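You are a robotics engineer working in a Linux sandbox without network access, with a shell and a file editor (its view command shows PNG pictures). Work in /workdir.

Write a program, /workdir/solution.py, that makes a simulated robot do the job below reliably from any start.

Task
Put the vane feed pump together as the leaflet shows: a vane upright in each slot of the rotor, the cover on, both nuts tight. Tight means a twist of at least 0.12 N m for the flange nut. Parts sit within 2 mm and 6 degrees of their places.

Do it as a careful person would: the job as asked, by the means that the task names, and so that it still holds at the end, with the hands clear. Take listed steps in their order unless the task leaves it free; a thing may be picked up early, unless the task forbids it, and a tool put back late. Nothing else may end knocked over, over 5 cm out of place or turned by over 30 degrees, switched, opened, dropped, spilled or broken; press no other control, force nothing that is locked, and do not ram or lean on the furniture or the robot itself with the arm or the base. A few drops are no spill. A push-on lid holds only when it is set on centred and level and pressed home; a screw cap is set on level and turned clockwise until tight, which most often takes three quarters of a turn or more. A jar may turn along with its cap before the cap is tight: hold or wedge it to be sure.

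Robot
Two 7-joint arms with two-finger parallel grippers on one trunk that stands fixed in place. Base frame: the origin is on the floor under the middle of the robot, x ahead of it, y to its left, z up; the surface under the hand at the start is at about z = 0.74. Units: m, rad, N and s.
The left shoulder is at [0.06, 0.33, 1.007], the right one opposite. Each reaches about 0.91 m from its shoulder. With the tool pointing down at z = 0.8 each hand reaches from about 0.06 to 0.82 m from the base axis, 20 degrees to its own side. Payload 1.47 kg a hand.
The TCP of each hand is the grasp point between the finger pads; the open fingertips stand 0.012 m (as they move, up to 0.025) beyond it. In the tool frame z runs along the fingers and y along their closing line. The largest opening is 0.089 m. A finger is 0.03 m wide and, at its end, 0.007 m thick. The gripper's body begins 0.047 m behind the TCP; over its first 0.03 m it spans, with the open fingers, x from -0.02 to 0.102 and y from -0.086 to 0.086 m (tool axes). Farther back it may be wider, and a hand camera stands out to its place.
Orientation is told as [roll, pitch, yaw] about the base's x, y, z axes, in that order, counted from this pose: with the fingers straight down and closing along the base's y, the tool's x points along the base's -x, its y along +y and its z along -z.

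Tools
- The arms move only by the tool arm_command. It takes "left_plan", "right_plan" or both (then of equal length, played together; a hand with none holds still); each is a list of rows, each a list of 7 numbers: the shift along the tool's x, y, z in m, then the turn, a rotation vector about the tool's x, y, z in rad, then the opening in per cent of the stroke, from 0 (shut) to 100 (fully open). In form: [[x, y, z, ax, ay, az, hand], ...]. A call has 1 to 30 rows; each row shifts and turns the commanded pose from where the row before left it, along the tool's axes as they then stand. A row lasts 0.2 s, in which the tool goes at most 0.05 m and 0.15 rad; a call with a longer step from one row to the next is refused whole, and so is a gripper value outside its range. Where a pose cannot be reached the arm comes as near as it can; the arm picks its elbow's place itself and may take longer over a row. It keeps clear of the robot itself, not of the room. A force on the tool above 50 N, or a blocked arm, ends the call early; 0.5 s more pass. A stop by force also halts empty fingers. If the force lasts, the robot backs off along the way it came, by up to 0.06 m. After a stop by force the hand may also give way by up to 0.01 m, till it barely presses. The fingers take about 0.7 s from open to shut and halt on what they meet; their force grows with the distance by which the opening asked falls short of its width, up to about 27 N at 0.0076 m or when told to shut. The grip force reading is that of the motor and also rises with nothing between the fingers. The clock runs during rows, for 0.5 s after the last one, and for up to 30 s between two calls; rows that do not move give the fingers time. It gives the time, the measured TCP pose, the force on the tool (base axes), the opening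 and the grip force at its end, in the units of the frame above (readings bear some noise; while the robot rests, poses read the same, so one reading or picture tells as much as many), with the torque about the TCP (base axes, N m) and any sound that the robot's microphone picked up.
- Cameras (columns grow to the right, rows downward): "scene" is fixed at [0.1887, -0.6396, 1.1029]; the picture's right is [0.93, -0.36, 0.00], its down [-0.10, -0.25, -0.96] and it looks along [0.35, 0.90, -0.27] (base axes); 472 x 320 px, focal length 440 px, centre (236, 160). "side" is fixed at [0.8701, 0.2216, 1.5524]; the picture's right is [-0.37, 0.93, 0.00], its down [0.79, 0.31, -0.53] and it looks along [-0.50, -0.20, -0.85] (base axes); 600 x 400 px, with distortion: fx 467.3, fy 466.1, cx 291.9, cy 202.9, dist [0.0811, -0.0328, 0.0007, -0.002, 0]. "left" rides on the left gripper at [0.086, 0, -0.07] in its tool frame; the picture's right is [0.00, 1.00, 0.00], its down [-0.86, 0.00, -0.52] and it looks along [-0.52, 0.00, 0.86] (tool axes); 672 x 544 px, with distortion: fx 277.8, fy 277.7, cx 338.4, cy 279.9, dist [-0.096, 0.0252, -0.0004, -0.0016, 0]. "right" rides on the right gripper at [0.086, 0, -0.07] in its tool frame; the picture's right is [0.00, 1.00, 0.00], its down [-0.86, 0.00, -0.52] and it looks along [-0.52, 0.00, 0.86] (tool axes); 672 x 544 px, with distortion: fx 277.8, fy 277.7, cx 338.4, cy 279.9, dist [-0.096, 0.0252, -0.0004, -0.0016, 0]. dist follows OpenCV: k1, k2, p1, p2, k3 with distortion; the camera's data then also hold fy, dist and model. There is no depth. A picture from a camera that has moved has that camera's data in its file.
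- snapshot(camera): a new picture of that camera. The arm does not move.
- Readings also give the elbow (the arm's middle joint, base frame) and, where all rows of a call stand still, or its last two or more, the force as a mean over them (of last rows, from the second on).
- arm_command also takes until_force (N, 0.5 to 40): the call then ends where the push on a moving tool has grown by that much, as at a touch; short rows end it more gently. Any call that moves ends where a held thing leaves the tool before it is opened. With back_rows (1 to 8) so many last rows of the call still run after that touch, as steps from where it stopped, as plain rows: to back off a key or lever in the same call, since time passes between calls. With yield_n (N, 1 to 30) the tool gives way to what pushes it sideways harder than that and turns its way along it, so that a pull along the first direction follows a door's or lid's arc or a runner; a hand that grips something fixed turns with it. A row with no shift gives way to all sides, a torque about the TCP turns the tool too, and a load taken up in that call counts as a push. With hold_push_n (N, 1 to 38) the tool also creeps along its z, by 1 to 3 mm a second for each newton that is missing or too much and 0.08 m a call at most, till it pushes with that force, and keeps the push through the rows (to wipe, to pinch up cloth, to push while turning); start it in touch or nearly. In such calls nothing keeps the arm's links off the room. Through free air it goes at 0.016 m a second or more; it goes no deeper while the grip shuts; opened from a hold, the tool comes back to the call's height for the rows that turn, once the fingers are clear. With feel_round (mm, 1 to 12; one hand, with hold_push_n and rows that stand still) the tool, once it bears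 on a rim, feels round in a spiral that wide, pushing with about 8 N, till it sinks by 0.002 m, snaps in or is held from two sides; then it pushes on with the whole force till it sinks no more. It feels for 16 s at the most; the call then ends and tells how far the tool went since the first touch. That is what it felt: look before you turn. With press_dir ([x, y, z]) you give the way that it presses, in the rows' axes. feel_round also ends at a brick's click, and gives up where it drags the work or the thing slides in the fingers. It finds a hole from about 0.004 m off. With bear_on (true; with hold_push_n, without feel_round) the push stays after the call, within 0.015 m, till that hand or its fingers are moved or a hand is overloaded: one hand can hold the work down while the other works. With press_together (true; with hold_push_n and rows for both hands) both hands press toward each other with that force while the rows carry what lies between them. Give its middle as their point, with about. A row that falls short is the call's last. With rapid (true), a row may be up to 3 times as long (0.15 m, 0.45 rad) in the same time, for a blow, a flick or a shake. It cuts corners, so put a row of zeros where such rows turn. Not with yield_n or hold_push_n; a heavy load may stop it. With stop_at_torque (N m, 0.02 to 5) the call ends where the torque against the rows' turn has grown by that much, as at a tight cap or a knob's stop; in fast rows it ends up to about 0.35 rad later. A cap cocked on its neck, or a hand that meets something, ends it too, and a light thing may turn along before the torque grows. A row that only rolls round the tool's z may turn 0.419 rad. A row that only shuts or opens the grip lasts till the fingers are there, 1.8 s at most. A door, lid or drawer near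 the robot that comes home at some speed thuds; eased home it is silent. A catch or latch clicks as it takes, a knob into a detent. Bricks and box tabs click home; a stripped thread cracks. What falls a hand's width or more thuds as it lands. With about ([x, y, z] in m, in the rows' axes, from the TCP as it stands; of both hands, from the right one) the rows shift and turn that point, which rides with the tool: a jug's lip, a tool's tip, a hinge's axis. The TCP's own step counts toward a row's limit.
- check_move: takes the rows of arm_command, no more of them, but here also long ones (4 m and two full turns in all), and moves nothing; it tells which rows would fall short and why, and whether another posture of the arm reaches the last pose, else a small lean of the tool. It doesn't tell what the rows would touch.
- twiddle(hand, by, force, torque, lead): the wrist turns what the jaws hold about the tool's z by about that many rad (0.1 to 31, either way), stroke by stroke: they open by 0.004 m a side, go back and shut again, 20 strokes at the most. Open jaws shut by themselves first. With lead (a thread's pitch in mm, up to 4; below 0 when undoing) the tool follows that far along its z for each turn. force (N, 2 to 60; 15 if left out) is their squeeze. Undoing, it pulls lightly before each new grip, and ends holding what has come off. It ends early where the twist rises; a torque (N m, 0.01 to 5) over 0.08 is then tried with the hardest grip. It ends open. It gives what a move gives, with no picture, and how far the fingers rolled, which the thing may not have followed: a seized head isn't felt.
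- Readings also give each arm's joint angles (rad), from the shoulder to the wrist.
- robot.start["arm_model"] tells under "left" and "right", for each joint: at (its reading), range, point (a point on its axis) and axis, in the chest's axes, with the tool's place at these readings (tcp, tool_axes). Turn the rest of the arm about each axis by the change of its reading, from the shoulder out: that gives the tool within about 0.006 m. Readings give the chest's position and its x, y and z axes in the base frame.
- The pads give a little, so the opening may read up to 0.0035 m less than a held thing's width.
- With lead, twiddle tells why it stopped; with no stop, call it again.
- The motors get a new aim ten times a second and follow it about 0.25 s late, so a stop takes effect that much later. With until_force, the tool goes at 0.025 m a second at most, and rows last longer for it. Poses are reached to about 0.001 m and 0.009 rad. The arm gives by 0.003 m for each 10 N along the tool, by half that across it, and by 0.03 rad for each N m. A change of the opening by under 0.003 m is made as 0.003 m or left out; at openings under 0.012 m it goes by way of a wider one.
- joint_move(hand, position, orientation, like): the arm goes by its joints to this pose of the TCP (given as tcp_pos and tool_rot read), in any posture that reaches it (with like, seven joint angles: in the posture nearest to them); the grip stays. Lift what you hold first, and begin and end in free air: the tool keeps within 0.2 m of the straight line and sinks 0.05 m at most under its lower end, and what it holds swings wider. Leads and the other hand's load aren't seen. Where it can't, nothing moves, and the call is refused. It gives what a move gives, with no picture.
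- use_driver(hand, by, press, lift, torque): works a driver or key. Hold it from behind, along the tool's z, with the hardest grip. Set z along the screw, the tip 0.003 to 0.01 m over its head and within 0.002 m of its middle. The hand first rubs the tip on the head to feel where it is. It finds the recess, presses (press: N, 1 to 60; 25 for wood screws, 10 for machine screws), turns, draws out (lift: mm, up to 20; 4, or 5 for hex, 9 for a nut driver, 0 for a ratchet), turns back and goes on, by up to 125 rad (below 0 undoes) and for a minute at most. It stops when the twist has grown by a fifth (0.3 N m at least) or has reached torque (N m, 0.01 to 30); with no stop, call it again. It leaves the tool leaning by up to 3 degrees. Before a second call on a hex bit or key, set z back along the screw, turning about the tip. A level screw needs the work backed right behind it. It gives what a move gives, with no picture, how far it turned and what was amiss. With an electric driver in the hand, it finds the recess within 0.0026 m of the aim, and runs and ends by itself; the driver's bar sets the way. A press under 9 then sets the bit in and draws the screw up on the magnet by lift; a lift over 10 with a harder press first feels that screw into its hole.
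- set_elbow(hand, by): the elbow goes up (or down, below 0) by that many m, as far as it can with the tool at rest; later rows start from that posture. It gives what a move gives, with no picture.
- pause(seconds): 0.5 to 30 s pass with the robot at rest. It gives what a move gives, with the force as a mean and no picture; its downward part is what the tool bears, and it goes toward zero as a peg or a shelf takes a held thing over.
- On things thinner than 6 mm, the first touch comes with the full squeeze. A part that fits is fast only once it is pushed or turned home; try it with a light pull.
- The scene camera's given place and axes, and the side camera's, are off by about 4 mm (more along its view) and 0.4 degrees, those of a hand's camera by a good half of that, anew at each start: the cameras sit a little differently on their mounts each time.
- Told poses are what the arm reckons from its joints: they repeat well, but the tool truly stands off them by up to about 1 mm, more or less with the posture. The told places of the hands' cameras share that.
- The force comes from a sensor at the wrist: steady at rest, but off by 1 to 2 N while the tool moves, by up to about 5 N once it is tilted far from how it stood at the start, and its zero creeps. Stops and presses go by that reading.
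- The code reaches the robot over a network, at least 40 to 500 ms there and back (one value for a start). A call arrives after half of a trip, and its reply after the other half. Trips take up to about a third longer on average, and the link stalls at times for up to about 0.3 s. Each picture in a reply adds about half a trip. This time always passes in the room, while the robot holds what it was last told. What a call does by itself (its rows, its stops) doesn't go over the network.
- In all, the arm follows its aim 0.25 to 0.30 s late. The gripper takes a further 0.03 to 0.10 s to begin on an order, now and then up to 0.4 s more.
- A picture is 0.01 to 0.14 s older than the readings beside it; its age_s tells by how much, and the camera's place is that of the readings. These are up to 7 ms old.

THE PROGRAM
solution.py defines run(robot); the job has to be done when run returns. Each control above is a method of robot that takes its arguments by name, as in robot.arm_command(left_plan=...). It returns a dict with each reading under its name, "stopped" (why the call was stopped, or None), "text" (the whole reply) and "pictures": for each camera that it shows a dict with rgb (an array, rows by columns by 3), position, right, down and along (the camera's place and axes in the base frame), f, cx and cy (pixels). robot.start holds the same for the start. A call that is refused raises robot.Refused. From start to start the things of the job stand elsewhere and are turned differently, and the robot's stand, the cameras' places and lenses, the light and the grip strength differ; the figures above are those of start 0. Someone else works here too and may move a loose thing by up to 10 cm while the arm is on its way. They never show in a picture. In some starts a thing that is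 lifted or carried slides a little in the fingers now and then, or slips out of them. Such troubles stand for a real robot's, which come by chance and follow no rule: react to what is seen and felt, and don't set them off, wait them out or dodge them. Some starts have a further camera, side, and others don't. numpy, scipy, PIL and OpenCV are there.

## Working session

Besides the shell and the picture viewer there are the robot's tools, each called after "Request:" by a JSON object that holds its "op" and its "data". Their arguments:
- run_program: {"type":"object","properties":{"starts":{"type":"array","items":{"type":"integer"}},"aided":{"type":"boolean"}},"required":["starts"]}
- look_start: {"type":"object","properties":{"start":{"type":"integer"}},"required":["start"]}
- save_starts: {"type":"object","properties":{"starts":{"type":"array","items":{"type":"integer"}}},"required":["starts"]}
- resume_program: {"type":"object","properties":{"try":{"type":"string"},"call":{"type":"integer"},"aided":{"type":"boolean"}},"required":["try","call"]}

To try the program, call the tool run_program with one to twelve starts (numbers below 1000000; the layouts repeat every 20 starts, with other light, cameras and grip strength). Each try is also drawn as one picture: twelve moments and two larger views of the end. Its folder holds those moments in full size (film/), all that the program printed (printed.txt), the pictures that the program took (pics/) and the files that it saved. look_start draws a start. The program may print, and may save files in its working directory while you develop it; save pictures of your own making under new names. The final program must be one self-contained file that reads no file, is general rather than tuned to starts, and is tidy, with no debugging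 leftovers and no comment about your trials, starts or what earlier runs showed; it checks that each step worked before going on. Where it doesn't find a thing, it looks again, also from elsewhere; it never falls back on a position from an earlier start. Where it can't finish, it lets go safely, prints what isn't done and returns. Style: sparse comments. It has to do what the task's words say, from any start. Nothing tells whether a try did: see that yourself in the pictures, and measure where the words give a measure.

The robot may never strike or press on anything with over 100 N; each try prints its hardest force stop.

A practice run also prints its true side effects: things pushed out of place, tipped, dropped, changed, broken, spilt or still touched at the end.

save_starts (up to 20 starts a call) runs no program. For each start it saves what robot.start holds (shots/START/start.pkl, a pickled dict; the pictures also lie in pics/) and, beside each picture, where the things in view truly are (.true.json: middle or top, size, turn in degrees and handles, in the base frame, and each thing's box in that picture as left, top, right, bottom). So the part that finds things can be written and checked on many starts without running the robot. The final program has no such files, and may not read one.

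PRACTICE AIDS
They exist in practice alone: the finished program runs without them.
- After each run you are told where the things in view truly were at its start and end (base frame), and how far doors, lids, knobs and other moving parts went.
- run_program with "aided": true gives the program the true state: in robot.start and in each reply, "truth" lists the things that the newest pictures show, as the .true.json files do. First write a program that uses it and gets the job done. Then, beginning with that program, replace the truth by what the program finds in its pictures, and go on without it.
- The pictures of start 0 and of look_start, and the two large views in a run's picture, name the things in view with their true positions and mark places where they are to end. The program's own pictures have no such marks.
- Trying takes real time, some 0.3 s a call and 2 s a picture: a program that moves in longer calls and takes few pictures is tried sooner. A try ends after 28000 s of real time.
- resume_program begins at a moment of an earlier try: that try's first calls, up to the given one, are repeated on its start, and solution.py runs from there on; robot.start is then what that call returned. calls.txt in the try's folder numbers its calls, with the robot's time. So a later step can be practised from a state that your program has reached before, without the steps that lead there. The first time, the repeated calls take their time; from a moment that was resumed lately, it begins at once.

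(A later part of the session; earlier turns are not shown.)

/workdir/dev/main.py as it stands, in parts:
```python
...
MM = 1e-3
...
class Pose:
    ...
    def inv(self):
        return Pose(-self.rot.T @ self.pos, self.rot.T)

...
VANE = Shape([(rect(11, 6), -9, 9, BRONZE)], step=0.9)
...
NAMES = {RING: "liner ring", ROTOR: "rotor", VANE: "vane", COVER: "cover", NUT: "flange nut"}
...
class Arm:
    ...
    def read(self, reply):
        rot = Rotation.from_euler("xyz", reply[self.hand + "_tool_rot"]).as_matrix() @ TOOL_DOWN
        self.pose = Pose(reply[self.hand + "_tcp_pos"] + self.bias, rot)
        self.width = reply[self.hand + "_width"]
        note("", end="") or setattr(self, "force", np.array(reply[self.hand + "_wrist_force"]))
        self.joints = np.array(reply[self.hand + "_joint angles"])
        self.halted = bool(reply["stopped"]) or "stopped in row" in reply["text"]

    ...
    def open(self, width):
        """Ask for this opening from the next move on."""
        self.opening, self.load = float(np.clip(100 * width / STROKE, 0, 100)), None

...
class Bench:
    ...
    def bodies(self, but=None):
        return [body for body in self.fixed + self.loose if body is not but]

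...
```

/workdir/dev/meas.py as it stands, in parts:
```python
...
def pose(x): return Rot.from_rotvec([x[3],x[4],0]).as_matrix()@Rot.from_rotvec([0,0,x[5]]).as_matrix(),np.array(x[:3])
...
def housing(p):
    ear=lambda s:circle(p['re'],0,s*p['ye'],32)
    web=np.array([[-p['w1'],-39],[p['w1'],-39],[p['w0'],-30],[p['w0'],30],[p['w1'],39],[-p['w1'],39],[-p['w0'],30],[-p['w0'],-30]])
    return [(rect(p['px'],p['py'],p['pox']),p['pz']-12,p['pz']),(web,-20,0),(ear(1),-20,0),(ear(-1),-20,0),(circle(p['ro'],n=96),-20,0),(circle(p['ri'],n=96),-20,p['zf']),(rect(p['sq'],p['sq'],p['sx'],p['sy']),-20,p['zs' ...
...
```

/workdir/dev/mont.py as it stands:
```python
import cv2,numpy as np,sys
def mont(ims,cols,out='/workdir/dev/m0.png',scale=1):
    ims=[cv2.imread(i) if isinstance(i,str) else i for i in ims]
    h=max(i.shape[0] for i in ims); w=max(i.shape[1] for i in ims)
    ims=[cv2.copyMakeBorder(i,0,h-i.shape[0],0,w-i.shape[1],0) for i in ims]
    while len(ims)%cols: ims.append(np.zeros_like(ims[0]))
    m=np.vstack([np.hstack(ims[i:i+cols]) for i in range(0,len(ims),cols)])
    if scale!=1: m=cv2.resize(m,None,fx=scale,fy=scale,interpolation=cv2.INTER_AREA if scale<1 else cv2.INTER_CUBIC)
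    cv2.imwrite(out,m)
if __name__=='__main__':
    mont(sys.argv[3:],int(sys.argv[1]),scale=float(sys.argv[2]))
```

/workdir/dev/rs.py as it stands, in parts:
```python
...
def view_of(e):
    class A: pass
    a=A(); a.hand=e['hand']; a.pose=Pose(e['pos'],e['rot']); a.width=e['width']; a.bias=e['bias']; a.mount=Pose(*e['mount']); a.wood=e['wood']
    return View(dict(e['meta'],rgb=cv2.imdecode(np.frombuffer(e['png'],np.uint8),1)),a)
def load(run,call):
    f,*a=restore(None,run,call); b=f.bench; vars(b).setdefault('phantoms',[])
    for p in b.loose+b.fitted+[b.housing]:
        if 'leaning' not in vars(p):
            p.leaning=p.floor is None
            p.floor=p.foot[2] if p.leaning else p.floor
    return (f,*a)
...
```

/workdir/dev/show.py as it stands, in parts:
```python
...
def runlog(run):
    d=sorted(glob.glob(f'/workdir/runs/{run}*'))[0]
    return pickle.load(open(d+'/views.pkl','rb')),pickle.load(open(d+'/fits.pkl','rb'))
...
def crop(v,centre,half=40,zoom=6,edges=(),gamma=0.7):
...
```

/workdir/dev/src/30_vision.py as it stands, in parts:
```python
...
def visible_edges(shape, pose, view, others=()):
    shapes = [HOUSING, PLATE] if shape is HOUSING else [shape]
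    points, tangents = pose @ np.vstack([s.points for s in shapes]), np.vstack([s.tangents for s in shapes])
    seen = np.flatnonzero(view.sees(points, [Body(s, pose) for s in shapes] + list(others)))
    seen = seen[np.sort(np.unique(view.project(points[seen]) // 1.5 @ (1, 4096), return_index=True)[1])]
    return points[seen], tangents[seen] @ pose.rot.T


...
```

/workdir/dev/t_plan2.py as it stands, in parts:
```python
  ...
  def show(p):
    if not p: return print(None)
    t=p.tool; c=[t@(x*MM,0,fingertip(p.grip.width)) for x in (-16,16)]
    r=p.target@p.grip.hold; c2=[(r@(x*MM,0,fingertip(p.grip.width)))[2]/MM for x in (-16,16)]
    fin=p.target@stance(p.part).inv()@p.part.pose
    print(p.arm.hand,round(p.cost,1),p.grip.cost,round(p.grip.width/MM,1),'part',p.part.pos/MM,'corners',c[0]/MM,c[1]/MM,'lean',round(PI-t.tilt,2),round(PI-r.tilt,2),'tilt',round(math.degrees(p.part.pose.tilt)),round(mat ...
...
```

```bash
cd /workdir/dev; cat src/70_work.py; cat x_drop.py x_log.py x_run.py x_res.py res rs.py t3.py lg build.py
```

```text
# ---------------------------------------------------------------- the job

# The opening with which the fingertips press on a fitted part, and the height of that face over its origin.
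PRESS = {RING: (43 * MM, 9 * MM), ROTOR: (20 * MM, 9 * MM), VANE: (0.0, 9 * MM), COVER: (0.0, 36.5 * MM),
         NUT: (10 * MM, 6 * MM)}
FLUSH = 2 * MM


class Fitter:
    def __init__(self, robot):
        self.robot, self.bench = robot, Bench(robot)
        self.plan, self.tight = None, 0

    def look_for(self, arm, part):
        """Forget where the part was, and look for it from two sides of where the hand is."""
        bench, spot = self.bench, arm.pose @ (0, 0, fingertip(arm.width))
        bench.loose.remove(part)
        if arm.aim.pos[2] < TRAVEL_Z - 8 * MM:
            arm.rise()
        if arm.aim.tilt < 2:
            arm.turn_down()
        yaw = arm.bearing(spot) + arm.side * float(np.clip(arm.joints[6] + PI, 1.3, 2 * PI - 1.3))
        bench.review([bench.look_from(arm, (spot - turn(z=a) @ (0.04, 0, 0))[:2], HOUSING_Z + 0.11, a)
                      for a in (yaw - 0.8, yaw + 0.8)])

    def approach(self, plan):
        """Bring the open hand over the part, measuring it on the way; True if the plan still holds."""
        bench, arm, part = self.bench, plan.arm, plan.part
        bench.use(arm)
        arm.open(STROKE)
        above = arm.upright((*part.pos[:2], max(TRAVEL_Z, part.top + 0.07)), arm.roll(plan.tool))
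        arm.travel(min((above.along(x=-x * MM) for x in (50, 25, 0)), key=lambda pose: arm.effort(pose) == np.inf))
        views = [arm.look()]
        if not bench.locate(part, views):
            return False
        bench.review(views)
        if not has_room(bench, plan):
            return False
        arm.open(plan.opening)
        if not arm.travel(plan.over(18 * MM)):
            bench.mishaps.append((arm, plan.tool))
            return False
        return bench.locate(part, views + [arm.look()]) and has_room(bench, plan)

    def take(self, plan):
        """Pick the part up; True if it is in the hand."""
        arm, grip = plan.arm, plan.grip
        if not self.approach(plan):
            return False
        tool = plan.tool
        if arm.move(plan.over(), step=0.01, rest=1, until_force=8):
            arm.creep(tool, force=4)
        note("  at part", dd(tool, arm.pose), arm.halted)
        if np.linalg.norm(arm.pose.pos - tool.pos) < (1.8 * MM if arm.halted else 3 * MM):
            arm.grip(0)
            note("  gripped", arm.width / MM, grip.width / MM, arm.force)
            if arm.holds(grip.width):
                plan.held, arm.load = grip.hold.inv().moved(*(tool.inv() @ arm.pose).pos * (-1, 0, -1)), grip.width
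                arm.rise(ahead=max(self.bench.housing.pos[0] - 0.12 - plan.part.pos[0], 0))
                return True
            self.bench.phantoms.append(plan.part.pos)
            arm.grip(plan.opening)
        self.bench.mishaps.append((arm, tool))
        arm.move(plan.over(), step=5 * MM)
        self.look_for(arm, plan.part)
        return False

    def set_down(self, plan):
        """Lower the part on its target till it touches, and let it go."""
        arm, tool = plan.arm, plan.target @ plan.held.inv()
        arm.travel(tool.moved(z=plan.lift + 15 * MM))
        if arm.creep(tool.moved(z=plan.lift + 3 * MM), force=4):
            arm.creep(tool.moved(z=plan.lift - 3 * MM), force=3, step=MM)
        note("  set down", dd(tool, arm.pose), arm.halted, arm.force, arm.width / MM)
        arm.grip(arm.width + 5 * MM)
        if 2 < arm.aim.tilt < PI - 0.2:
            arm.move(arm.aim.along(z=-25 * MM), step=5 * MM)
        arm.rise()

    def shift(self, plan):
        self.set_down(plan)
        self.look_for(plan.arm, plan.part)

    def put_back(self, plan):
        """Give the plan up, and set the part down in the open."""
        def cost(place):
            tool = place @ plan.held.inv()
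            return plan.arm.effort(tool) + room.cost(tool, plan.grip.width, plan.opening, 5 * MM)[0]

        bench, part = self.bench, plan.part
        note("  PUT BACK")
        bench.mishaps.append((plan.arm, plan.target @ plan.held.inv()))
        if plan.arm.aim.tilt < 2:
            plan.arm.turn_down()
        room = Room(bench.heights(but=part))
        places = clearings(bench, part, np.eye(3) if part.upright else stance(part).rot)
        plan.target, plan.lift = min(places, key=cost), 0.0
        self.shift(plan)

    def stand(self, plan):
        part = plan.part
        if not plan.arm.turn_level(plan.target @ plan.held.inv()):
            return self.put_back(plan)
        self.set_down(plan)
        part.pose = plan.target if plan.target.tilt < 2 else plan.target.turned(x=PI)
        part.floor = part.foot[2]
        plan.arm.turn_down()

    def sight(self, plan):
        """From one picture, measure the part in the hand; returns the target as this arm sees it."""
        bench, shape = self.bench, plan.part.shape
        view = plan.arm.look()
        part = find_in_hand(shape, plan.held, view, bench.fixed)
        plan.held = view.tool.inv() @ part.pose
        if shape is NUT:
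            return plan.target
        change = bench.seen_change(bench.housing, Pose(), view, part, STANDING)
        if shape is VANE:
            change = bench.seen_change(bench.fitted_part(ROTOR), change, view, part, IN_SEAT)
        return change @ plan.target

    def enter(self, plan):
        """Lower the part from over its seat till it is well in; returns the seat as seen, or None."""
        arm, shape = plan.arm, plan.part.shape
        entry, bottom = ENTRY[shape], plan.lift or -1.5 * MM
        for attempt in range(4):
            target = self.sight(plan)
            tool = target @ plan.held.inv()
            arm.descend(tool.moved(z=bottom), entry + 2 * MM - bottom)
            note("  down", dd(tool, arm.pose), arm.halted, arm.force, arm.width / MM)
            if attempt and arm.pose.pos[2] - tool.pos[2] > INSIDE[shape]:
                arm.feel()
                note("  felt", dd(tool, arm.pose))
            if arm.pose.pos[2] - tool.pos[2] < INSIDE[shape]:
                if shape is VANE:
                    inward = unit((self.bench.fitted_part(ROTOR).pos - plan.target.pos) * (1, 1, 0))
                    arm.creep(arm.aim.moved(*inward * 1.4 * MM), step=0.7 * MM)
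                return target
            arm.move(Pose((*arm.aim.pos[:2], tool.pos[2] + entry + 10 * MM), arm.aim.rot), step=5 * MM, rest=2)
        return None

    def insert(self, plan):
        """Bring the part into its seat and let it slide home."""
        arm = plan.arm
        seen = arm.travel(plan.target.moved(z=ENTRY[plan.part.shape] + 10 * MM) @ plan.held.inv()) and self.enter(plan)
        if not seen:
            return self.put_back(plan)
        arm.grip(arm.width + 5 * MM)
        arm.move(arm.aim.moved(z=22 * MM), step=8 * MM)
        self.settle(arm, plan.part, plan.target, seen)

    def settle(self, arm, part, seat, seen):
        """Press on the part in its seat, which this arm sees at seen; it is fitted if it feels and looks so."""
        shape = part.shape
        height = self.press(arm, shape, seen)
        if shape is not NUT and FLUSH < height < 5 * MM:
            height = self.press(arm, shape, seen, force=20)
        arm.rise()
        fitted = Body(shape, seat.moved(z=height if shape is NUT else 0))
        if -FLUSH < height < (INSIDE[NUT] if shape is NUT else FLUSH) and self.shows(arm, fitted):
            self.bench.loose.remove(part)
            self.bench.fitted.append(fitted)
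        else:
            note("  NOT SEATED")
            self.look_for(arm, part)

    def push_home(self, shape):
        """Finish the fitting of a part that lies in its seat; False if there is none."""
        bench = self.bench
        for part, seat in itertools.product(bench.find(shape), bench.seats(shape)):
            if apart(part.pos, seat.pos) < 2 * MM and part.pos[2] - seat.pos[2] < INSIDE[shape] and part.pose.tilt < 0.1:
                note("PUSH HOME", NAMES[shape], dd(seat, part.pose))
                arm, tool = bench.hand_for((*seat.pos[:2], TRAVEL_Z + 10 * MM))
                arm.travel(tool)
                self.settle(arm, part, seat, seat)
                return True
        return False

    def press(self, arm, shape, seat, force=8):
        """Press on a fitted part with the fingertips; returns how high over its seat it stands."""
        opening, face = PRESS[shape]
        tool = Pose(seat @ (0, 0, face + fingertip(opening)), turn(*swing(arm.aim.rot[:, 2], -UP)) @ arm.aim.rot)
        arm.open(opening)
        arm.move(Pose((*tool.pos[:2], arm.aim.pos[2]), tool.rot))
        if arm.aim.pos[2] < tool.pos[2] + 5 * MM or arm.creep(tool.moved(z=3 * MM), force):
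            arm.creep(tool.moved(z=-0.75 * force * MM), force, step=1.5 * MM)
        note("  pressed", (arm.pose.pos[2] - tool.pos[2]) / MM, arm.halted, arm.force, arm.width / MM)
        return arm.pose.pos[2] - tool.pos[2]

    def shows(self, arm, part):
        """Whether the part is to be seen in its seat, from where the hand is or from another side."""
        arm.open(STROKE)
        first = arm.roll(arm.aim)
        for roll in (first, first + math.copysign(1.2, PI - first)):
            arm.travel(arm.upright((*part.pos[:2], TRAVEL_Z + 10 * MM), roll).along(x=-25 * MM))
            view = arm.look()
            seen = refine(part.shape, part.pose, [view], self.bench.fixed, KNOWN)
            note("  check", dd(part.pose, seen.pose), seen.support, lack_of_bronze(seen, [view], self.bench.fixed))
            if seen.support > 0.42 and lack_of_bronze(seen, [view], self.bench.fixed) < 0.3:
                return True
        return False

    def choose(self, shape):
        """The next move toward having a part of this kind in the pump: its plan, and what to do once it is taken."""
        bench = self.bench
        parts = bench.find(shape)
        if not parts:
            raise Trouble(f"no {NAMES[shape]} is to be found")
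        neighbours = [b for b in bench.loose if any(0 < apart(b.pos, p.pos) < b.shape.radius + 0.06 for p in parts)]
        options, best = [(plan_fit, self.insert, parts, 0), (plan_stand, self.stand, parts, 3),
                         (plan_topple, self.shift, parts, 3), (plan_lay, self.shift, parts, 3),
                         (plan_shift, self.shift, parts, 11), (plan_shift, self.shift, neighbours, 18)], (np.inf,)
        for planner, action, movable, detour in options:
            plan = cheapest(planner(bench, part) for part in movable) if detour < best[0] else None
            if plan and plan.cost + detour < best[0]:
                best = (plan.cost + detour, plan, action, planner)
        if len(best) == 1:
            raise Trouble(f"the {NAMES[shape]} cannot be gripped where it lies")
        note(NAMES[best[1].part.shape].upper(), best[3].__name__, best[1].arm.hand, best[1].part.pos / MM, "tilt", round(math.degrees(best[1].part.pose.tilt)), "cost", best[1].cost, "grip", best[1].grip.cost, "lift", best[1].lift / MM)
        return best[1:3]

    def fit(self, shape):
        """Get one more part of this kind into the pump."""
        before, pushed = len(self.bench.fitted), False
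        for _ in range(24):
            pushed = not pushed and self.push_home(shape)
            if not pushed:
                self.plan, action = self.choose(shape)
                try:
                    if self.take(self.plan):
                        action(self.plan)
                except Slip:
                    note("  SLIP", self.plan.arm.pose.pos / MM)
                    self.look_for(self.plan.arm, self.plan.part)
            if len(self.bench.fitted) > before:
                return
        raise Trouble(f"the {NAMES[shape]} does not go in")

    def tighten(self, nut):
        """Run the nut down; True if it came tight and is felt to sit on the cover."""
        bench = self.bench
        seat = Pose((*nut.pos[:2], HOUSING_Z + NUT_SEAT))
        arm, tool = bench.hand_for(seat @ (0, 0, 1.2 * MM + fingertip(14 * MM)))
        height, stop = max(nut.pos[2] - seat.pos[2], 0), ""
        note("TIGHTEN", arm.hand, height / MM)
        arm.open(23 * MM)
        if not (arm.travel(tool.moved(z=height + 20 * MM)) and arm.descend(tool.moved(z=height), 7 * MM)):
            bench.mishaps.append((arm, tool))
            return False
        for _ in range(10):
            stop = arm.twiddle(np.clip((height + 0.6 * MM) / PITCH * 2 * PI, 3, 16))
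            height = max(arm.pose.pos[2] - tool.pos[2], 0)
            note("  height", dd(tool, arm.pose))
            if stop:
                break
            arm.move(Pose(tool.moved(z=height).pos, turn(*swing(arm.aim.rot[:, 2], -UP)) @ arm.aim.rot))
        if height > 1.5 * FLUSH:
            arm.twiddle(-PI)
            arm.grip(23 * MM)
        arm.move(arm.aim.moved(z=16 * MM), step=8 * MM)
        height = self.press(arm, NUT, seat)
        nut.pose = seat.moved(z=height)
        arm.rise()
        return "torque" in stop and height < FLUSH

    def assemble(self):
        if self.bench.board is None:
            self.bench.explore()
        for shape in STEPS[len(self.bench.fitted):]:
            self.fit(shape)
        # Twice round, since drawing the second nut down can ease the first.
        for _ in range(2):
            self.tight = sum(any(self.tighten(nut) for _ in range(3)) for nut in self.bench.fitted[-2:])
        if self.tight < 2:
            raise Trouble("a flange nut does not come tight")

    def undone(self):
        parts = [f"fit a {NAMES[shape]}" for shape in STEPS[len(self.bench.fitted):]]
        return ", ".join(parts + ["tighten a flange nut"] * (2 - self.tight))

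    def withdraw(self):
        """Put down what is still held, and take both hands away."""
        with contextlib.suppress(Slip, self.robot.Refused):
            if self.plan and self.plan.arm.load:
                self.put_back(self.plan)
        for arm in self.bench.arms:
            with contextlib.suppress(Slip, self.robot.Refused):
                arm.park()


def run(robot):
    fitter = Fitter(robot)
    try:
        fitter.assemble()
        print("The pump is assembled and both nuts are tight.")
    except Exception as reason:
        print(f"Stopped: {reason}. Not done: {fitter.undone()}.")
    fitter.withdraw()
RNG = None
_command = Arm.command
def command(self, poses, **options):
    global RNG
    clock = self.robot.last.get('clock', 0)
    if RNG is None:
        RNG = np.random.default_rng(int(self.robot.start['pictures']['left']['rgb'].sum()) + self.robot.calls)
    if not self.load:
        self.drop_at = None
    elif getattr(self, 'drop_at', None) is None:
        self.drop_at = clock + RNG.uniform(1.5, 6.5) if RNG.random() < 0.55 else 1e9
    if self.load and (self.drop_at - clock) / 0.2 < len(poses) - 2:
        k = max(0, int((self.drop_at - clock) / 0.2))
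        poses = (poses + [poses[-1]] * 3)[:k + 4]
        rows = self.rows(poses)
        for row in rows[k:]:
            row[6] = min(100.0, 100 * (self.width + 12 * MM) / STROKE)
        self.asked, self.drop_at = rows[-1][6], None
        self.read(self.robot.arm_command(**{self.hand + "_plan": rows}))
        note('  DROP', poses[k + 1].pos / MM)
        return self.track(poses[-1])
    _command(self, poses, **options)
Arm.command = command
import pickle, time
LOG = []
NOTES = []
def note(*a, end='\n'):
    with np.printoptions(precision=2, suppress=True, linewidth=200):
        NOTES.append(' '.join(str(np.round(x, 2) if isinstance(x, (np.ndarray, float)) else x) for x in a) + end)
def dd(a, b):
    d = departure(a, b)
    return np.r_[d[:3] / MM, np.degrees(d[3:])]
def hd(a, b):
    return np.r_[(b.pos - a.pos) / MM, np.degrees(rotvec(b.rot @ a.rot.T))]
def look(self, tag=''):
    picture = self.robot.snapshot(camera=self.hand)["pictures"][self.hand]
    meta = {k: v for k, v in picture.items() if k != 'rgb'}
    LOG.append(dict(tag=tag, hand=self.hand, pos=self.pose.pos, rot=self.pose.rot, width=self.width, joints=self.joints, meta=meta,
                    bias=self.bias, mount=(self.mount.pos, self.mount.rot), wood=self.wood,
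                    png=cv2.imencode('.png', np.ascontiguousarray(picture['rgb']))[1].tobytes()))
    note(f'[v{len(LOG) - 1}]', end='')
    return View(picture, self)
Arm.look = look
FITS = []
_refine = refine
SHAPES = dict(RING=RING, ROTOR=ROTOR, VANE=VANE, COVER=COVER, NUT=NUT, HOUSING=HOUSING, PLATE=PLATE, BOARD=BOARD)
def _name(shape): return next(k for k, v in SHAPES.items() if v is shape)
def refine(shape, start, views, others=(), *a, **k):
    body = _refine(shape, start, views, others, *a, **k)
    FITS.append(dict(at=len(LOG) - 1, shape=_name(shape), start=(start.pos, start.rot), pose=(body.pose.pos, body.pose.rot), support=body.support,
                     bias=views[-1].arm.bias, n=len(views), others=[(_name(o.shape), o.pose.pos, o.pose.rot) for o in others]))
    return body
def dump(name='views.pkl'):
    pickle.dump(LOG, open(name, 'wb'))
    pickle.dump(FITS, open('fits.pkl', 'wb'))


class Counted:
    def __init__(self, robot, calls=0):
        self._robot, self.calls, self.Refused, self.start, self.last = robot, calls, robot.Refused, robot.start, {}
    def __getattr__(self, name):
        def call(**k):
            self.calls += 1
            self.last = getattr(self._robot, name)(**k)
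            odd = {q: v for q, v in self.last.items() if v and not q.startswith(('left', 'right', 'chest', 'clock', 'text', 'pictures', 'truth', 'fingers rolled', 'strokes')) and 'as much as was asked' not in str(v)}
            if odd and name != 'twiddle': note(f'  !{self.calls}', name, odd)
            return self.last
        return call

def _pack(o):
    if isinstance(o, Shape): return ('#shape', _name(o))
    if isinstance(o, Counted): return ('#robot',)
    if isinstance(o, (Pose, Body, Arm, Bench, Fitter, Plan, Grip)): return ('#obj', type(o).__name__, id(o), {k: _pack(v) for k, v in vars(o).items()})
    if isinstance(o, list): return [_pack(v) for v in o]
    if isinstance(o, tuple): return ('#tuple', [_pack(v) for v in o])
    return o

def _unpack(o, robot, memo):
    if isinstance(o, list): return [_unpack(v, robot, memo) for v in o]
    if isinstance(o, tuple) and o and isinstance(o[0], str) and o[0][0] == '#':
        if o[0] == '#shape': return SHAPES[o[1]]
        if o[0] == '#robot': return robot
        if o[0] == '#tuple': return tuple(_unpack(o[1], robot, memo))
        if o[2] not in memo:
            memo[o[2]] = x = object.__new__(globals()[o[1]])
            vars(x).update({k: _unpack(v, robot, memo) for k, v in o[3].items()})
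        return memo[o[2]]
    return o

CHECKS = {}
def checkpoint(fitter, *more):
    CHECKS[fitter.robot.calls] = __import__('zlib').compress(pickle.dumps(_pack([fitter, *more])))
    note(f'<{fitter.robot.calls}>', end='')

def restore(robot, run, call):
    import glob, zlib
    c = pickle.load(open(sorted(glob.glob(f'/workdir/runs/{run}*/checks.pkl'))[0], 'rb'))[call]
    return _unpack(pickle.loads(zlib.decompress(c)), Counted(robot, call) if robot else None, {})

_dump = dump
def dump():
    _dump()
    pickle.dump(CHECKS, open('checks.pkl', 'wb'))
    open('log.txt', 'w').write(''.join(NOTES))

def _wrap(name):
    inner = getattr(Fitter, name)
    def outer(self, *a):
        checkpoint(self, name, *a)
        return inner(self, *a)
    setattr(Fitter, name, outer)
for _n in ('choose', 'take', 'insert', 'tighten', 'stand', 'shift', 'look_for', 'push_home'):
    _wrap(_n)
def first(robot):
    return Fitter(Counted(robot))
def run(robot):
    import traceback
    fitter = first(robot)
    try:
        fitter.assemble()
        print('DONE', fitter.robot.calls)
    except Exception as e:
        note(traceback.format_exc())
        print('TROUBLE', repr(e), fitter.undone())
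    try:
        fitter.withdraw()
    except Exception as e:
        note(traceback.format_exc())
        print('WITHDRAW', repr(e))
    text = ''.join(NOTES)
    print({w: text.count(w) for w in ('SLIP', 'DROP', 'not there', 'gone', 'plan_stand', 'plan_shift', 'plan_topple', 'plan_lay', 'PUSH HOME', 'felt', 'PUT BACK', 'NOT SEATED', 'straighten', 'REFUSED', 'TRAVEL') if w in text})
    dump()
def first(robot):
    fitter, name, *args = restore(robot, '017_start32', 235)
    b = fitter.bench
    for p in b.loose + b.fitted + [b.housing]:
        if 'leaning' not in vars(p):
            p.leaning = p.floor is None
            p.floor = p.foot[2] if p.leaning else p.floor
    return fitter
#!/bin/bash
# res RUN CALL [extra.py]
cat > x_res.py <<F
def first(robot):
    fitter, name, *args = restore(robot, '$1', $2)
    b = fitter.bench; vars(b).setdefault('phantoms', [])
    for p in b.loose + b.fitted + [b.housing]:
        if 'leaning' not in vars(p):
            p.leaning = p.floor is None
            p.floor = p.foot[2] if p.leaning else p.floor
    return fitter
F
python3 build.py x_log.py x_run.py x_res.py $3
exec(open('/workdir/dev/main.py').read()); _n=note
exec(open('/workdir/dev/x_log.py').read())
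np.set_printoptions(precision=2,suppress=True,linewidth=200)
def note(*a,end='\n'):
    print(*[np.round(x,2) if isinstance(x,(np.ndarray,float)) else x for x in a],end=end)
import time
from show import runlog, view_of as _vo
def view_of(e):
    class A: pass
    a=A(); a.hand=e['hand']; a.pose=Pose(e['pos'],e['rot']); a.width=e['width']; a.bias=e['bias']; a.mount=Pose(*e['mount']); a.wood=e['wood']
    return View(dict(e['meta'],rgb=cv2.imdecode(np.frombuffer(e['png'],np.uint8),1)),a)
def load(run,call):
    f,*a=restore(None,run,call); b=f.bench; vars(b).setdefault('phantoms',[])
    for p in b.loose+b.fitted+[b.housing]:
        if 'leaning' not in vars(p):
            p.leaning=p.floor is None
            p.floor=p.foot[2] if p.leaning else p.floor
    return (f,*a)
def draw(b,views,parts,half=70):
    import show, mont
    mont.mont([show.crop(v,p.pos,half,420/2/half,[visible_edges(p.shape,p.pose,v,b.bodies(p))[0]]) for p in parts for v in views],min(3,len(views)*len(parts)))
def describe(p):
    if not p: return print(None)
    t=p.tool; r=p.target@p.grip.hold; fin=p.target@stance(p.part).inv()@p.part.pose
    print(p.arm.hand,'cost',round(p.cost,1),p.grip.cost,'w',round(p.grip.width/MM,1),'part',p.part.pos/MM,'tip',t@(0,0,fingertip(p.grip.width))/MM,'lean',round(PI-t.tilt,2),round(PI-r.tilt,2),'tilt',round(math.degrees(p.part.pose.tilt)),round(math.degrees(fin.tilt)),'lift',round(p.lift/MM,1),'to',fin.pos/MM)
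def checkpoint(*a): pass
"""t3.py run:nviews[:half] ... last views round the last loose part of the current step"""
exec(open('rs.py').read())
import sys,glob,show,mont
def last(run):
    C=sorted(pickle.load(open(glob.glob(f'/workdir/runs/{run}*/checks.pkl')[0],'rb')))
    return load(run,C[-1])
if __name__=='__main__':
  ims=[]
  for a in sys.argv[1:]:
    run,n,*h=a.split(':'); f,*_=last(run); b=f.bench; L,F=runlog(run); half=int(h[0]) if h else 50
    shape=STEPS[len(b.fitted)]; P=[p for p in b.loose if p.shape is shape]
    for p in P: print(run,NAMES[shape],b.housing.pose.inv()@p.pos/MM,round(math.degrees(p.pose.tilt)),p.leaning,round(p.support,2))
    c=P[-1].pos if P else b.housing.pos
    for e in L[-int(n):]:
        v=view_of(e); ims.append(show.crop(v,c,half,200/half,[visible_edges(p.shape,p.pose,v,b.bodies(p))[0][::2] for p in P]))
  mont.mont(ims,min(3,len(ims)))
#!/usr/bin/env python3
import sys,glob,re
s=open(sorted(glob.glob(f'/workdir/runs/{sys.argv[1]}*'))[0]+'/log.txt').read()
s=re.sub(r' *!\d+ arm_command \{("(left|right) joints allow|.stopped.: "stopped in row \d+ \(\w+ hand\): the force on the tool changed)[^\n]*\n','',s)
s=re.sub(' +',' ',s).replace('[ ','[').replace(' ]',']')
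L=s.splitlines()
if len(sys.argv)>3:
    a=next(i for i,l in enumerate(L) if sys.argv[2] in l); L=L[a:a+int(sys.argv[3])]
elif len(sys.argv)>2: L=[l for l in L if re.search(sys.argv[2],l)]
print('\n'.join(l[:230] for l in L))
import glob,sys,re
src=''.join(open(f).read() for f in sorted(glob.glob('/workdir/dev/src/*.py')))
quiet='\n\ndef note(*a, **k): pass\ndef dd(a, b):\n    d = departure(a, b)\n    return np.r_[d[:3] / MM, np.degrees(d[3:])]\nhd = dd\n'
open('/workdir/dev/main.py','w').write(src+quiet)
if sys.argv[1:]==['final']:
    src=''.join(l for l in src.splitlines(True) if not l.lstrip().startswith('note('))
    extra=''
else:
    extra=''.join('\n\n'+open(f).read() for f in sys.argv[1:])
open('/workdir/solution.py','w').write(src.rstrip('\n')+'\n'+extra)
```

```bash
cd /workdir/dev; python3 t3.py 021_start37:2 021_start2:2 021_start14:2; ls ../runs | tail -8
```

```text
021_start37 vane [  3.12 -15.26   7.07] 11 True 0.75
021_start37 vane [ 2.28 17.31  9.64] 46 True 0.8
021_start2 vane [ 10.78 -38.67   5.5 ] 90 False 0.8
021_start14 vane [ 2.27 13.59  9.8 ] 126 True 0.97
020_start14
020_start2
020_start35
020_start37
021_start14
021_start2
021_start35
021_start37
```

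View /workdir/dev/m0.png

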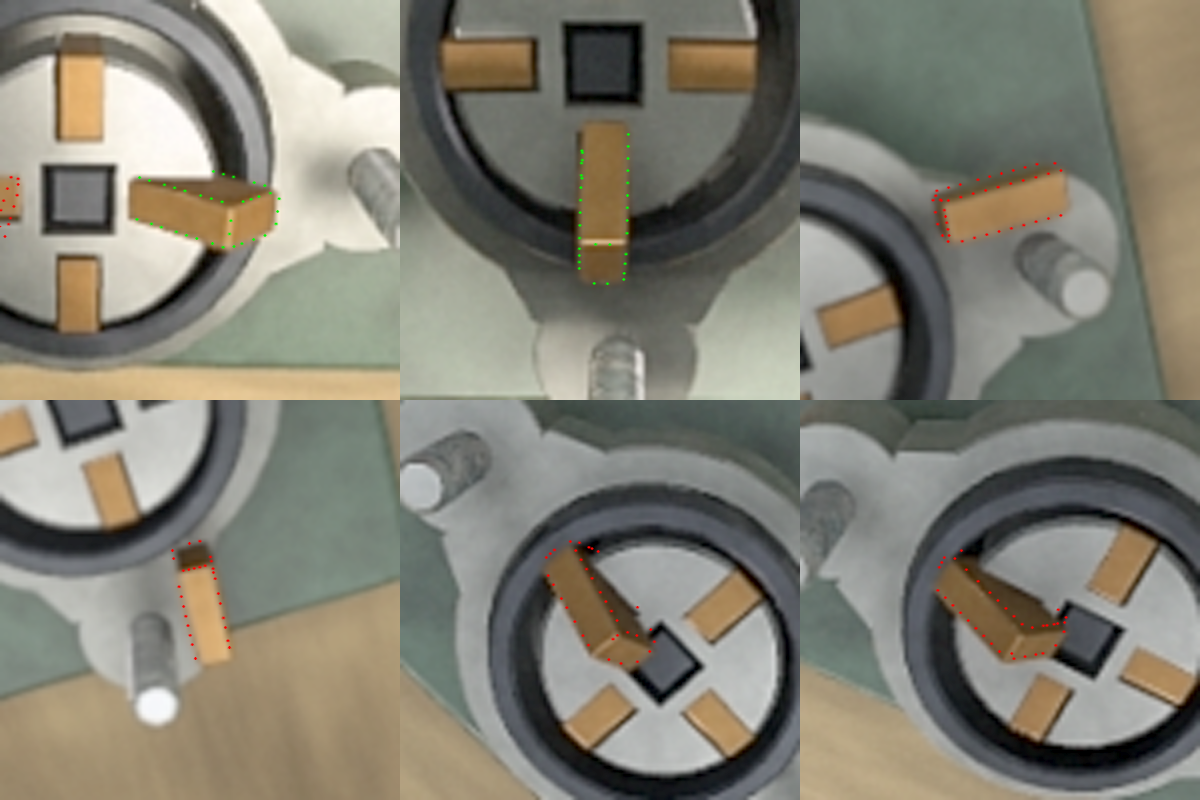

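```bash
cd /workdir/dev; ./lg 021_start37 | tail -75 | cut -c1-150; cat ed.py
```

```text
 pressed 0.2 True [-0.6 -0.7 1.2] 0.0
[v26] check [1.83 0.55 -0.12 -1.05 0.97 0.53] 0.67 0.0
<118><118>VANE plan_stand right [552.82 61.25 822.3] tilt 90 cost 0.38 grip 0 lift 0.0
<118>[v27] locate [-0.1 0.15 1.23 -0. -0.09 -0.] 0.69
[v28] locate [0.19 0.91 0.05 -0. -0.11 -0.] 0.75
 at part [0.13 0.23 0.1 -0.4 0.23 -0.23] False
 gripped 11.2 11.0 [-0.2 0. 0.3]
<128> DROP [558.38 62.28 906.67]
 SLIP [540.9 64.9 935.86]
<129>[v29][v30] try vane [552. 60.]
 1 [547.36 60.62 810.99] 0 0.35
 72 [549.57 59.34 828.3] 0 0.51
 85 [547.73 60.09 817.07] 11 0.75
 spot vane [547.73 60.09 817.07] 10.67 0.75 True
<133><133>VANE plan_fit right [380.4 118.59 748.98] tilt 0 cost 3.3 grip 1.5 lift 5.11
<133>[v31] locate [0.79 0.12 -0.11 0. 0. -2.42] 1.0
[v32] locate [-0.05 -0.25 0.14 0. 0. -0.45] 0.95
 at part [-0.64 0.31 1.42 -0.18 -0.17 -0.05] False
 gripped 6.1 6.0 [-0.1 0.2 0.5]
<143> !144 arm_command {'heard': 'thud'}
 DROP [443.23 110.75 892.]
 SLIP [484.1 100.9 891.86]
<144>[v33][v34] try vane [428. 118.]
 36 [428.83 118.94 761.1] 0 0.76
 spot vane [428.83 118.94 761.1] 0.0 0.76 False
<148><148>VANE plan_fit right [428.83 118.94 761.1] tilt 0 cost 1.72 grip 0.0 lift 8.11
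<148>[v35] locate [0.39 0.07 -0.05 -0. 0. -8.27] 0.88
[v36] locate [-0.08 -0.21 0.17 -0. 0. -1.7] 0.82
 at part [-1.09 0.2 1.64 -0.11 -0.28 -0.06] False
 gripped 6.1 6.0 [-0.2 -0.3 0.7]
<158>[v37] in hand [1.44 0.14 6.34 -0.33 17.07 0.12] 0.73 rather than [-0.28 -0. -0.4 0.05 -0.77 -0.06] 0.45
 seen [-0.45 0.43 0.06 -0. 0.01 -0.13] 0.64
 seen [0.16 0.05 0. 0. 0. -0.88] 0.79
 down [-1.72 -0.14 -8.11 -0.09 -0.06 -0.37] False [0.1 0. 2.2] 6.1
 pressed 11.63 True [-0.2 -0.5 0.4] 0.0
 NOT SEATED
<170>[v38][v39] try vane [546. 96.]
 1 [547.1 89.77 811.] 0 0.41
 108 [547.35 94.41 824.8] 90 0.41
 85 [547.15 95.73 820.16] 27 0.58
 540 [546.98 93.01 819.92] 43 0.8
 spot vane [546.98 93.01 819.92] 42.74 0.8 True
<174><174>VANE plan_fit left [630.84 28.52 748.97] tilt 0 cost 5.66 grip 3.5 lift 5.11
<174>[v40] locate [-0.19 -0.04 -0.02 0. 0. 1.7] 0.93
[v41] locate [0.02 -0.07 -0.53 -0. -0. -2.15] 0.96
 at part [0.22 0.16 0.56 0.11 -0.11 -0.09] False
 gripped 6.1 6.0 [0.2 -0.4 -0.3]
<185>[v42] in hand [-0.09 -0.17 0.12 0.87 0.1 0.65] 0.97
 seen [0.11 0.08 -0.04 0.02 0.02 0.24] 0.7
 seen [-0.45 -0.38 -0.02 0. 0. -0.16] 0.7
 down [0.18 0.61 -4.24 0.26 -0.32 -0.05] False [-0.2 -0.7 0.1] 6.1
 pressed -0.26 True [-0.5 -0.5 0.2] 0.0
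[v43] check [-0.01 -0.16 0.02 -0.37 -0.19 0.07] 0.83 0.0
<200><200>VANE plan_shift left [546.98 93.01 819.92] tilt 43 cost 5.28 grip 4.7 lift 0.96
<200>[v44] locate [-0.07 0.03 -0.44 3.59 3.85 0.63] 1.0
 1 [547.01 90.04 811.] 0 0.62
 72 [546.8 92.39 829.] 0 0.53
 85 [546.64 86.96 829.94] 2 0.49
 432 [547. 92.42 820.31] 41 0.9
<202><202>Traceback (most recent call last):
 File "solution.py", line 1875, in run
 fitter.assemble()
 ~~~~~~~~~~~~~~~^^
 File "solution.py", line 1746, in assemble
 self.fit(shape)
 ~~~~~~~~^^^^^^^
 File "solution.py", line 1704, in fit
 self.plan, action = self.choose(shape)
 ~~~~~~~~~~~^^^^^^^
 File "solution.py", line 1863, in outer
 return inner(self, *a)
 File "solution.py", line 1694, in choose
 raise Trouble(f"the {NAMES[shape]} cannot be gripped where it lies")
<run_path>.Trouble: the vane cannot be gripped where it lies

import glob
def _file(a):
    hits=[f for f in sorted(glob.glob('/workdir/dev/src/*.py')) if a in open(f).read()]
    if len(hits)!=1 or open(hits[0]).read().count(a)!=1:
        print('EDIT FAILED',len(hits),repr(a[:90])); return None
    return hits[0]
def sub(a, b):
    path=_file(a)
    if path: s=open(path).read(); open(path,'w').write(s.replace(a,b))
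def between(a, b, new):
    path=_file(a)
    if path:
        s=open(path).read(); i=s.index(a)
        if b and b not in s[i+1:]: return print('EDIT FAILED end',repr(b))
        j=s.index(b,i+1) if b else len(s)
        open(path,'w').write(s[:i]+new+s[j:])
```

```bash
cd /workdir/dev; ls ../runs/021_start37; cat > t_x.py <<'E'
exec(open('rs.py').read())
import show,mont
f,*_=load('021_start37',202); b=f.bench; L,F=runlog('021_start37')
P=[p for p in b.loose if p.shape is VANE]
for p in b.fitted: print(NAMES[p.shape], b.housing.pose.inv()@p.pos/MM)
mont.mont([show.crop(view_of(L[k]),P[0].pos,45,200/45,[visible_edges(VANE,P[0].pose,view_of(L[k]),b.bodies(P[0]))[0][::2]]) for k in (29,30,37,38,39,43)],3)
E
python3 t_x.py; grep -i vane ../runs/021_start37/*.txt | grep -v log.txt | head
```

```text
calls.txt
checks.pkl
film
film.png
fits.pkl
log.txt
pics
printed.txt
solution.py
views.pkl
liner ring [0. 0. 1.]
rotor [2.4 0.  1. ]
vane [-12.3   0.    1. ]
vane [16.6  0.   1. ]
../runs/021_start37/printed.txt:TROUBLE Trouble('the vane cannot be gripped where it lies') fit a vane, fit a vane, fit a cover, fit a flange nut, fit a flange nut, tighten a flange nut, tighten a flange nut
```

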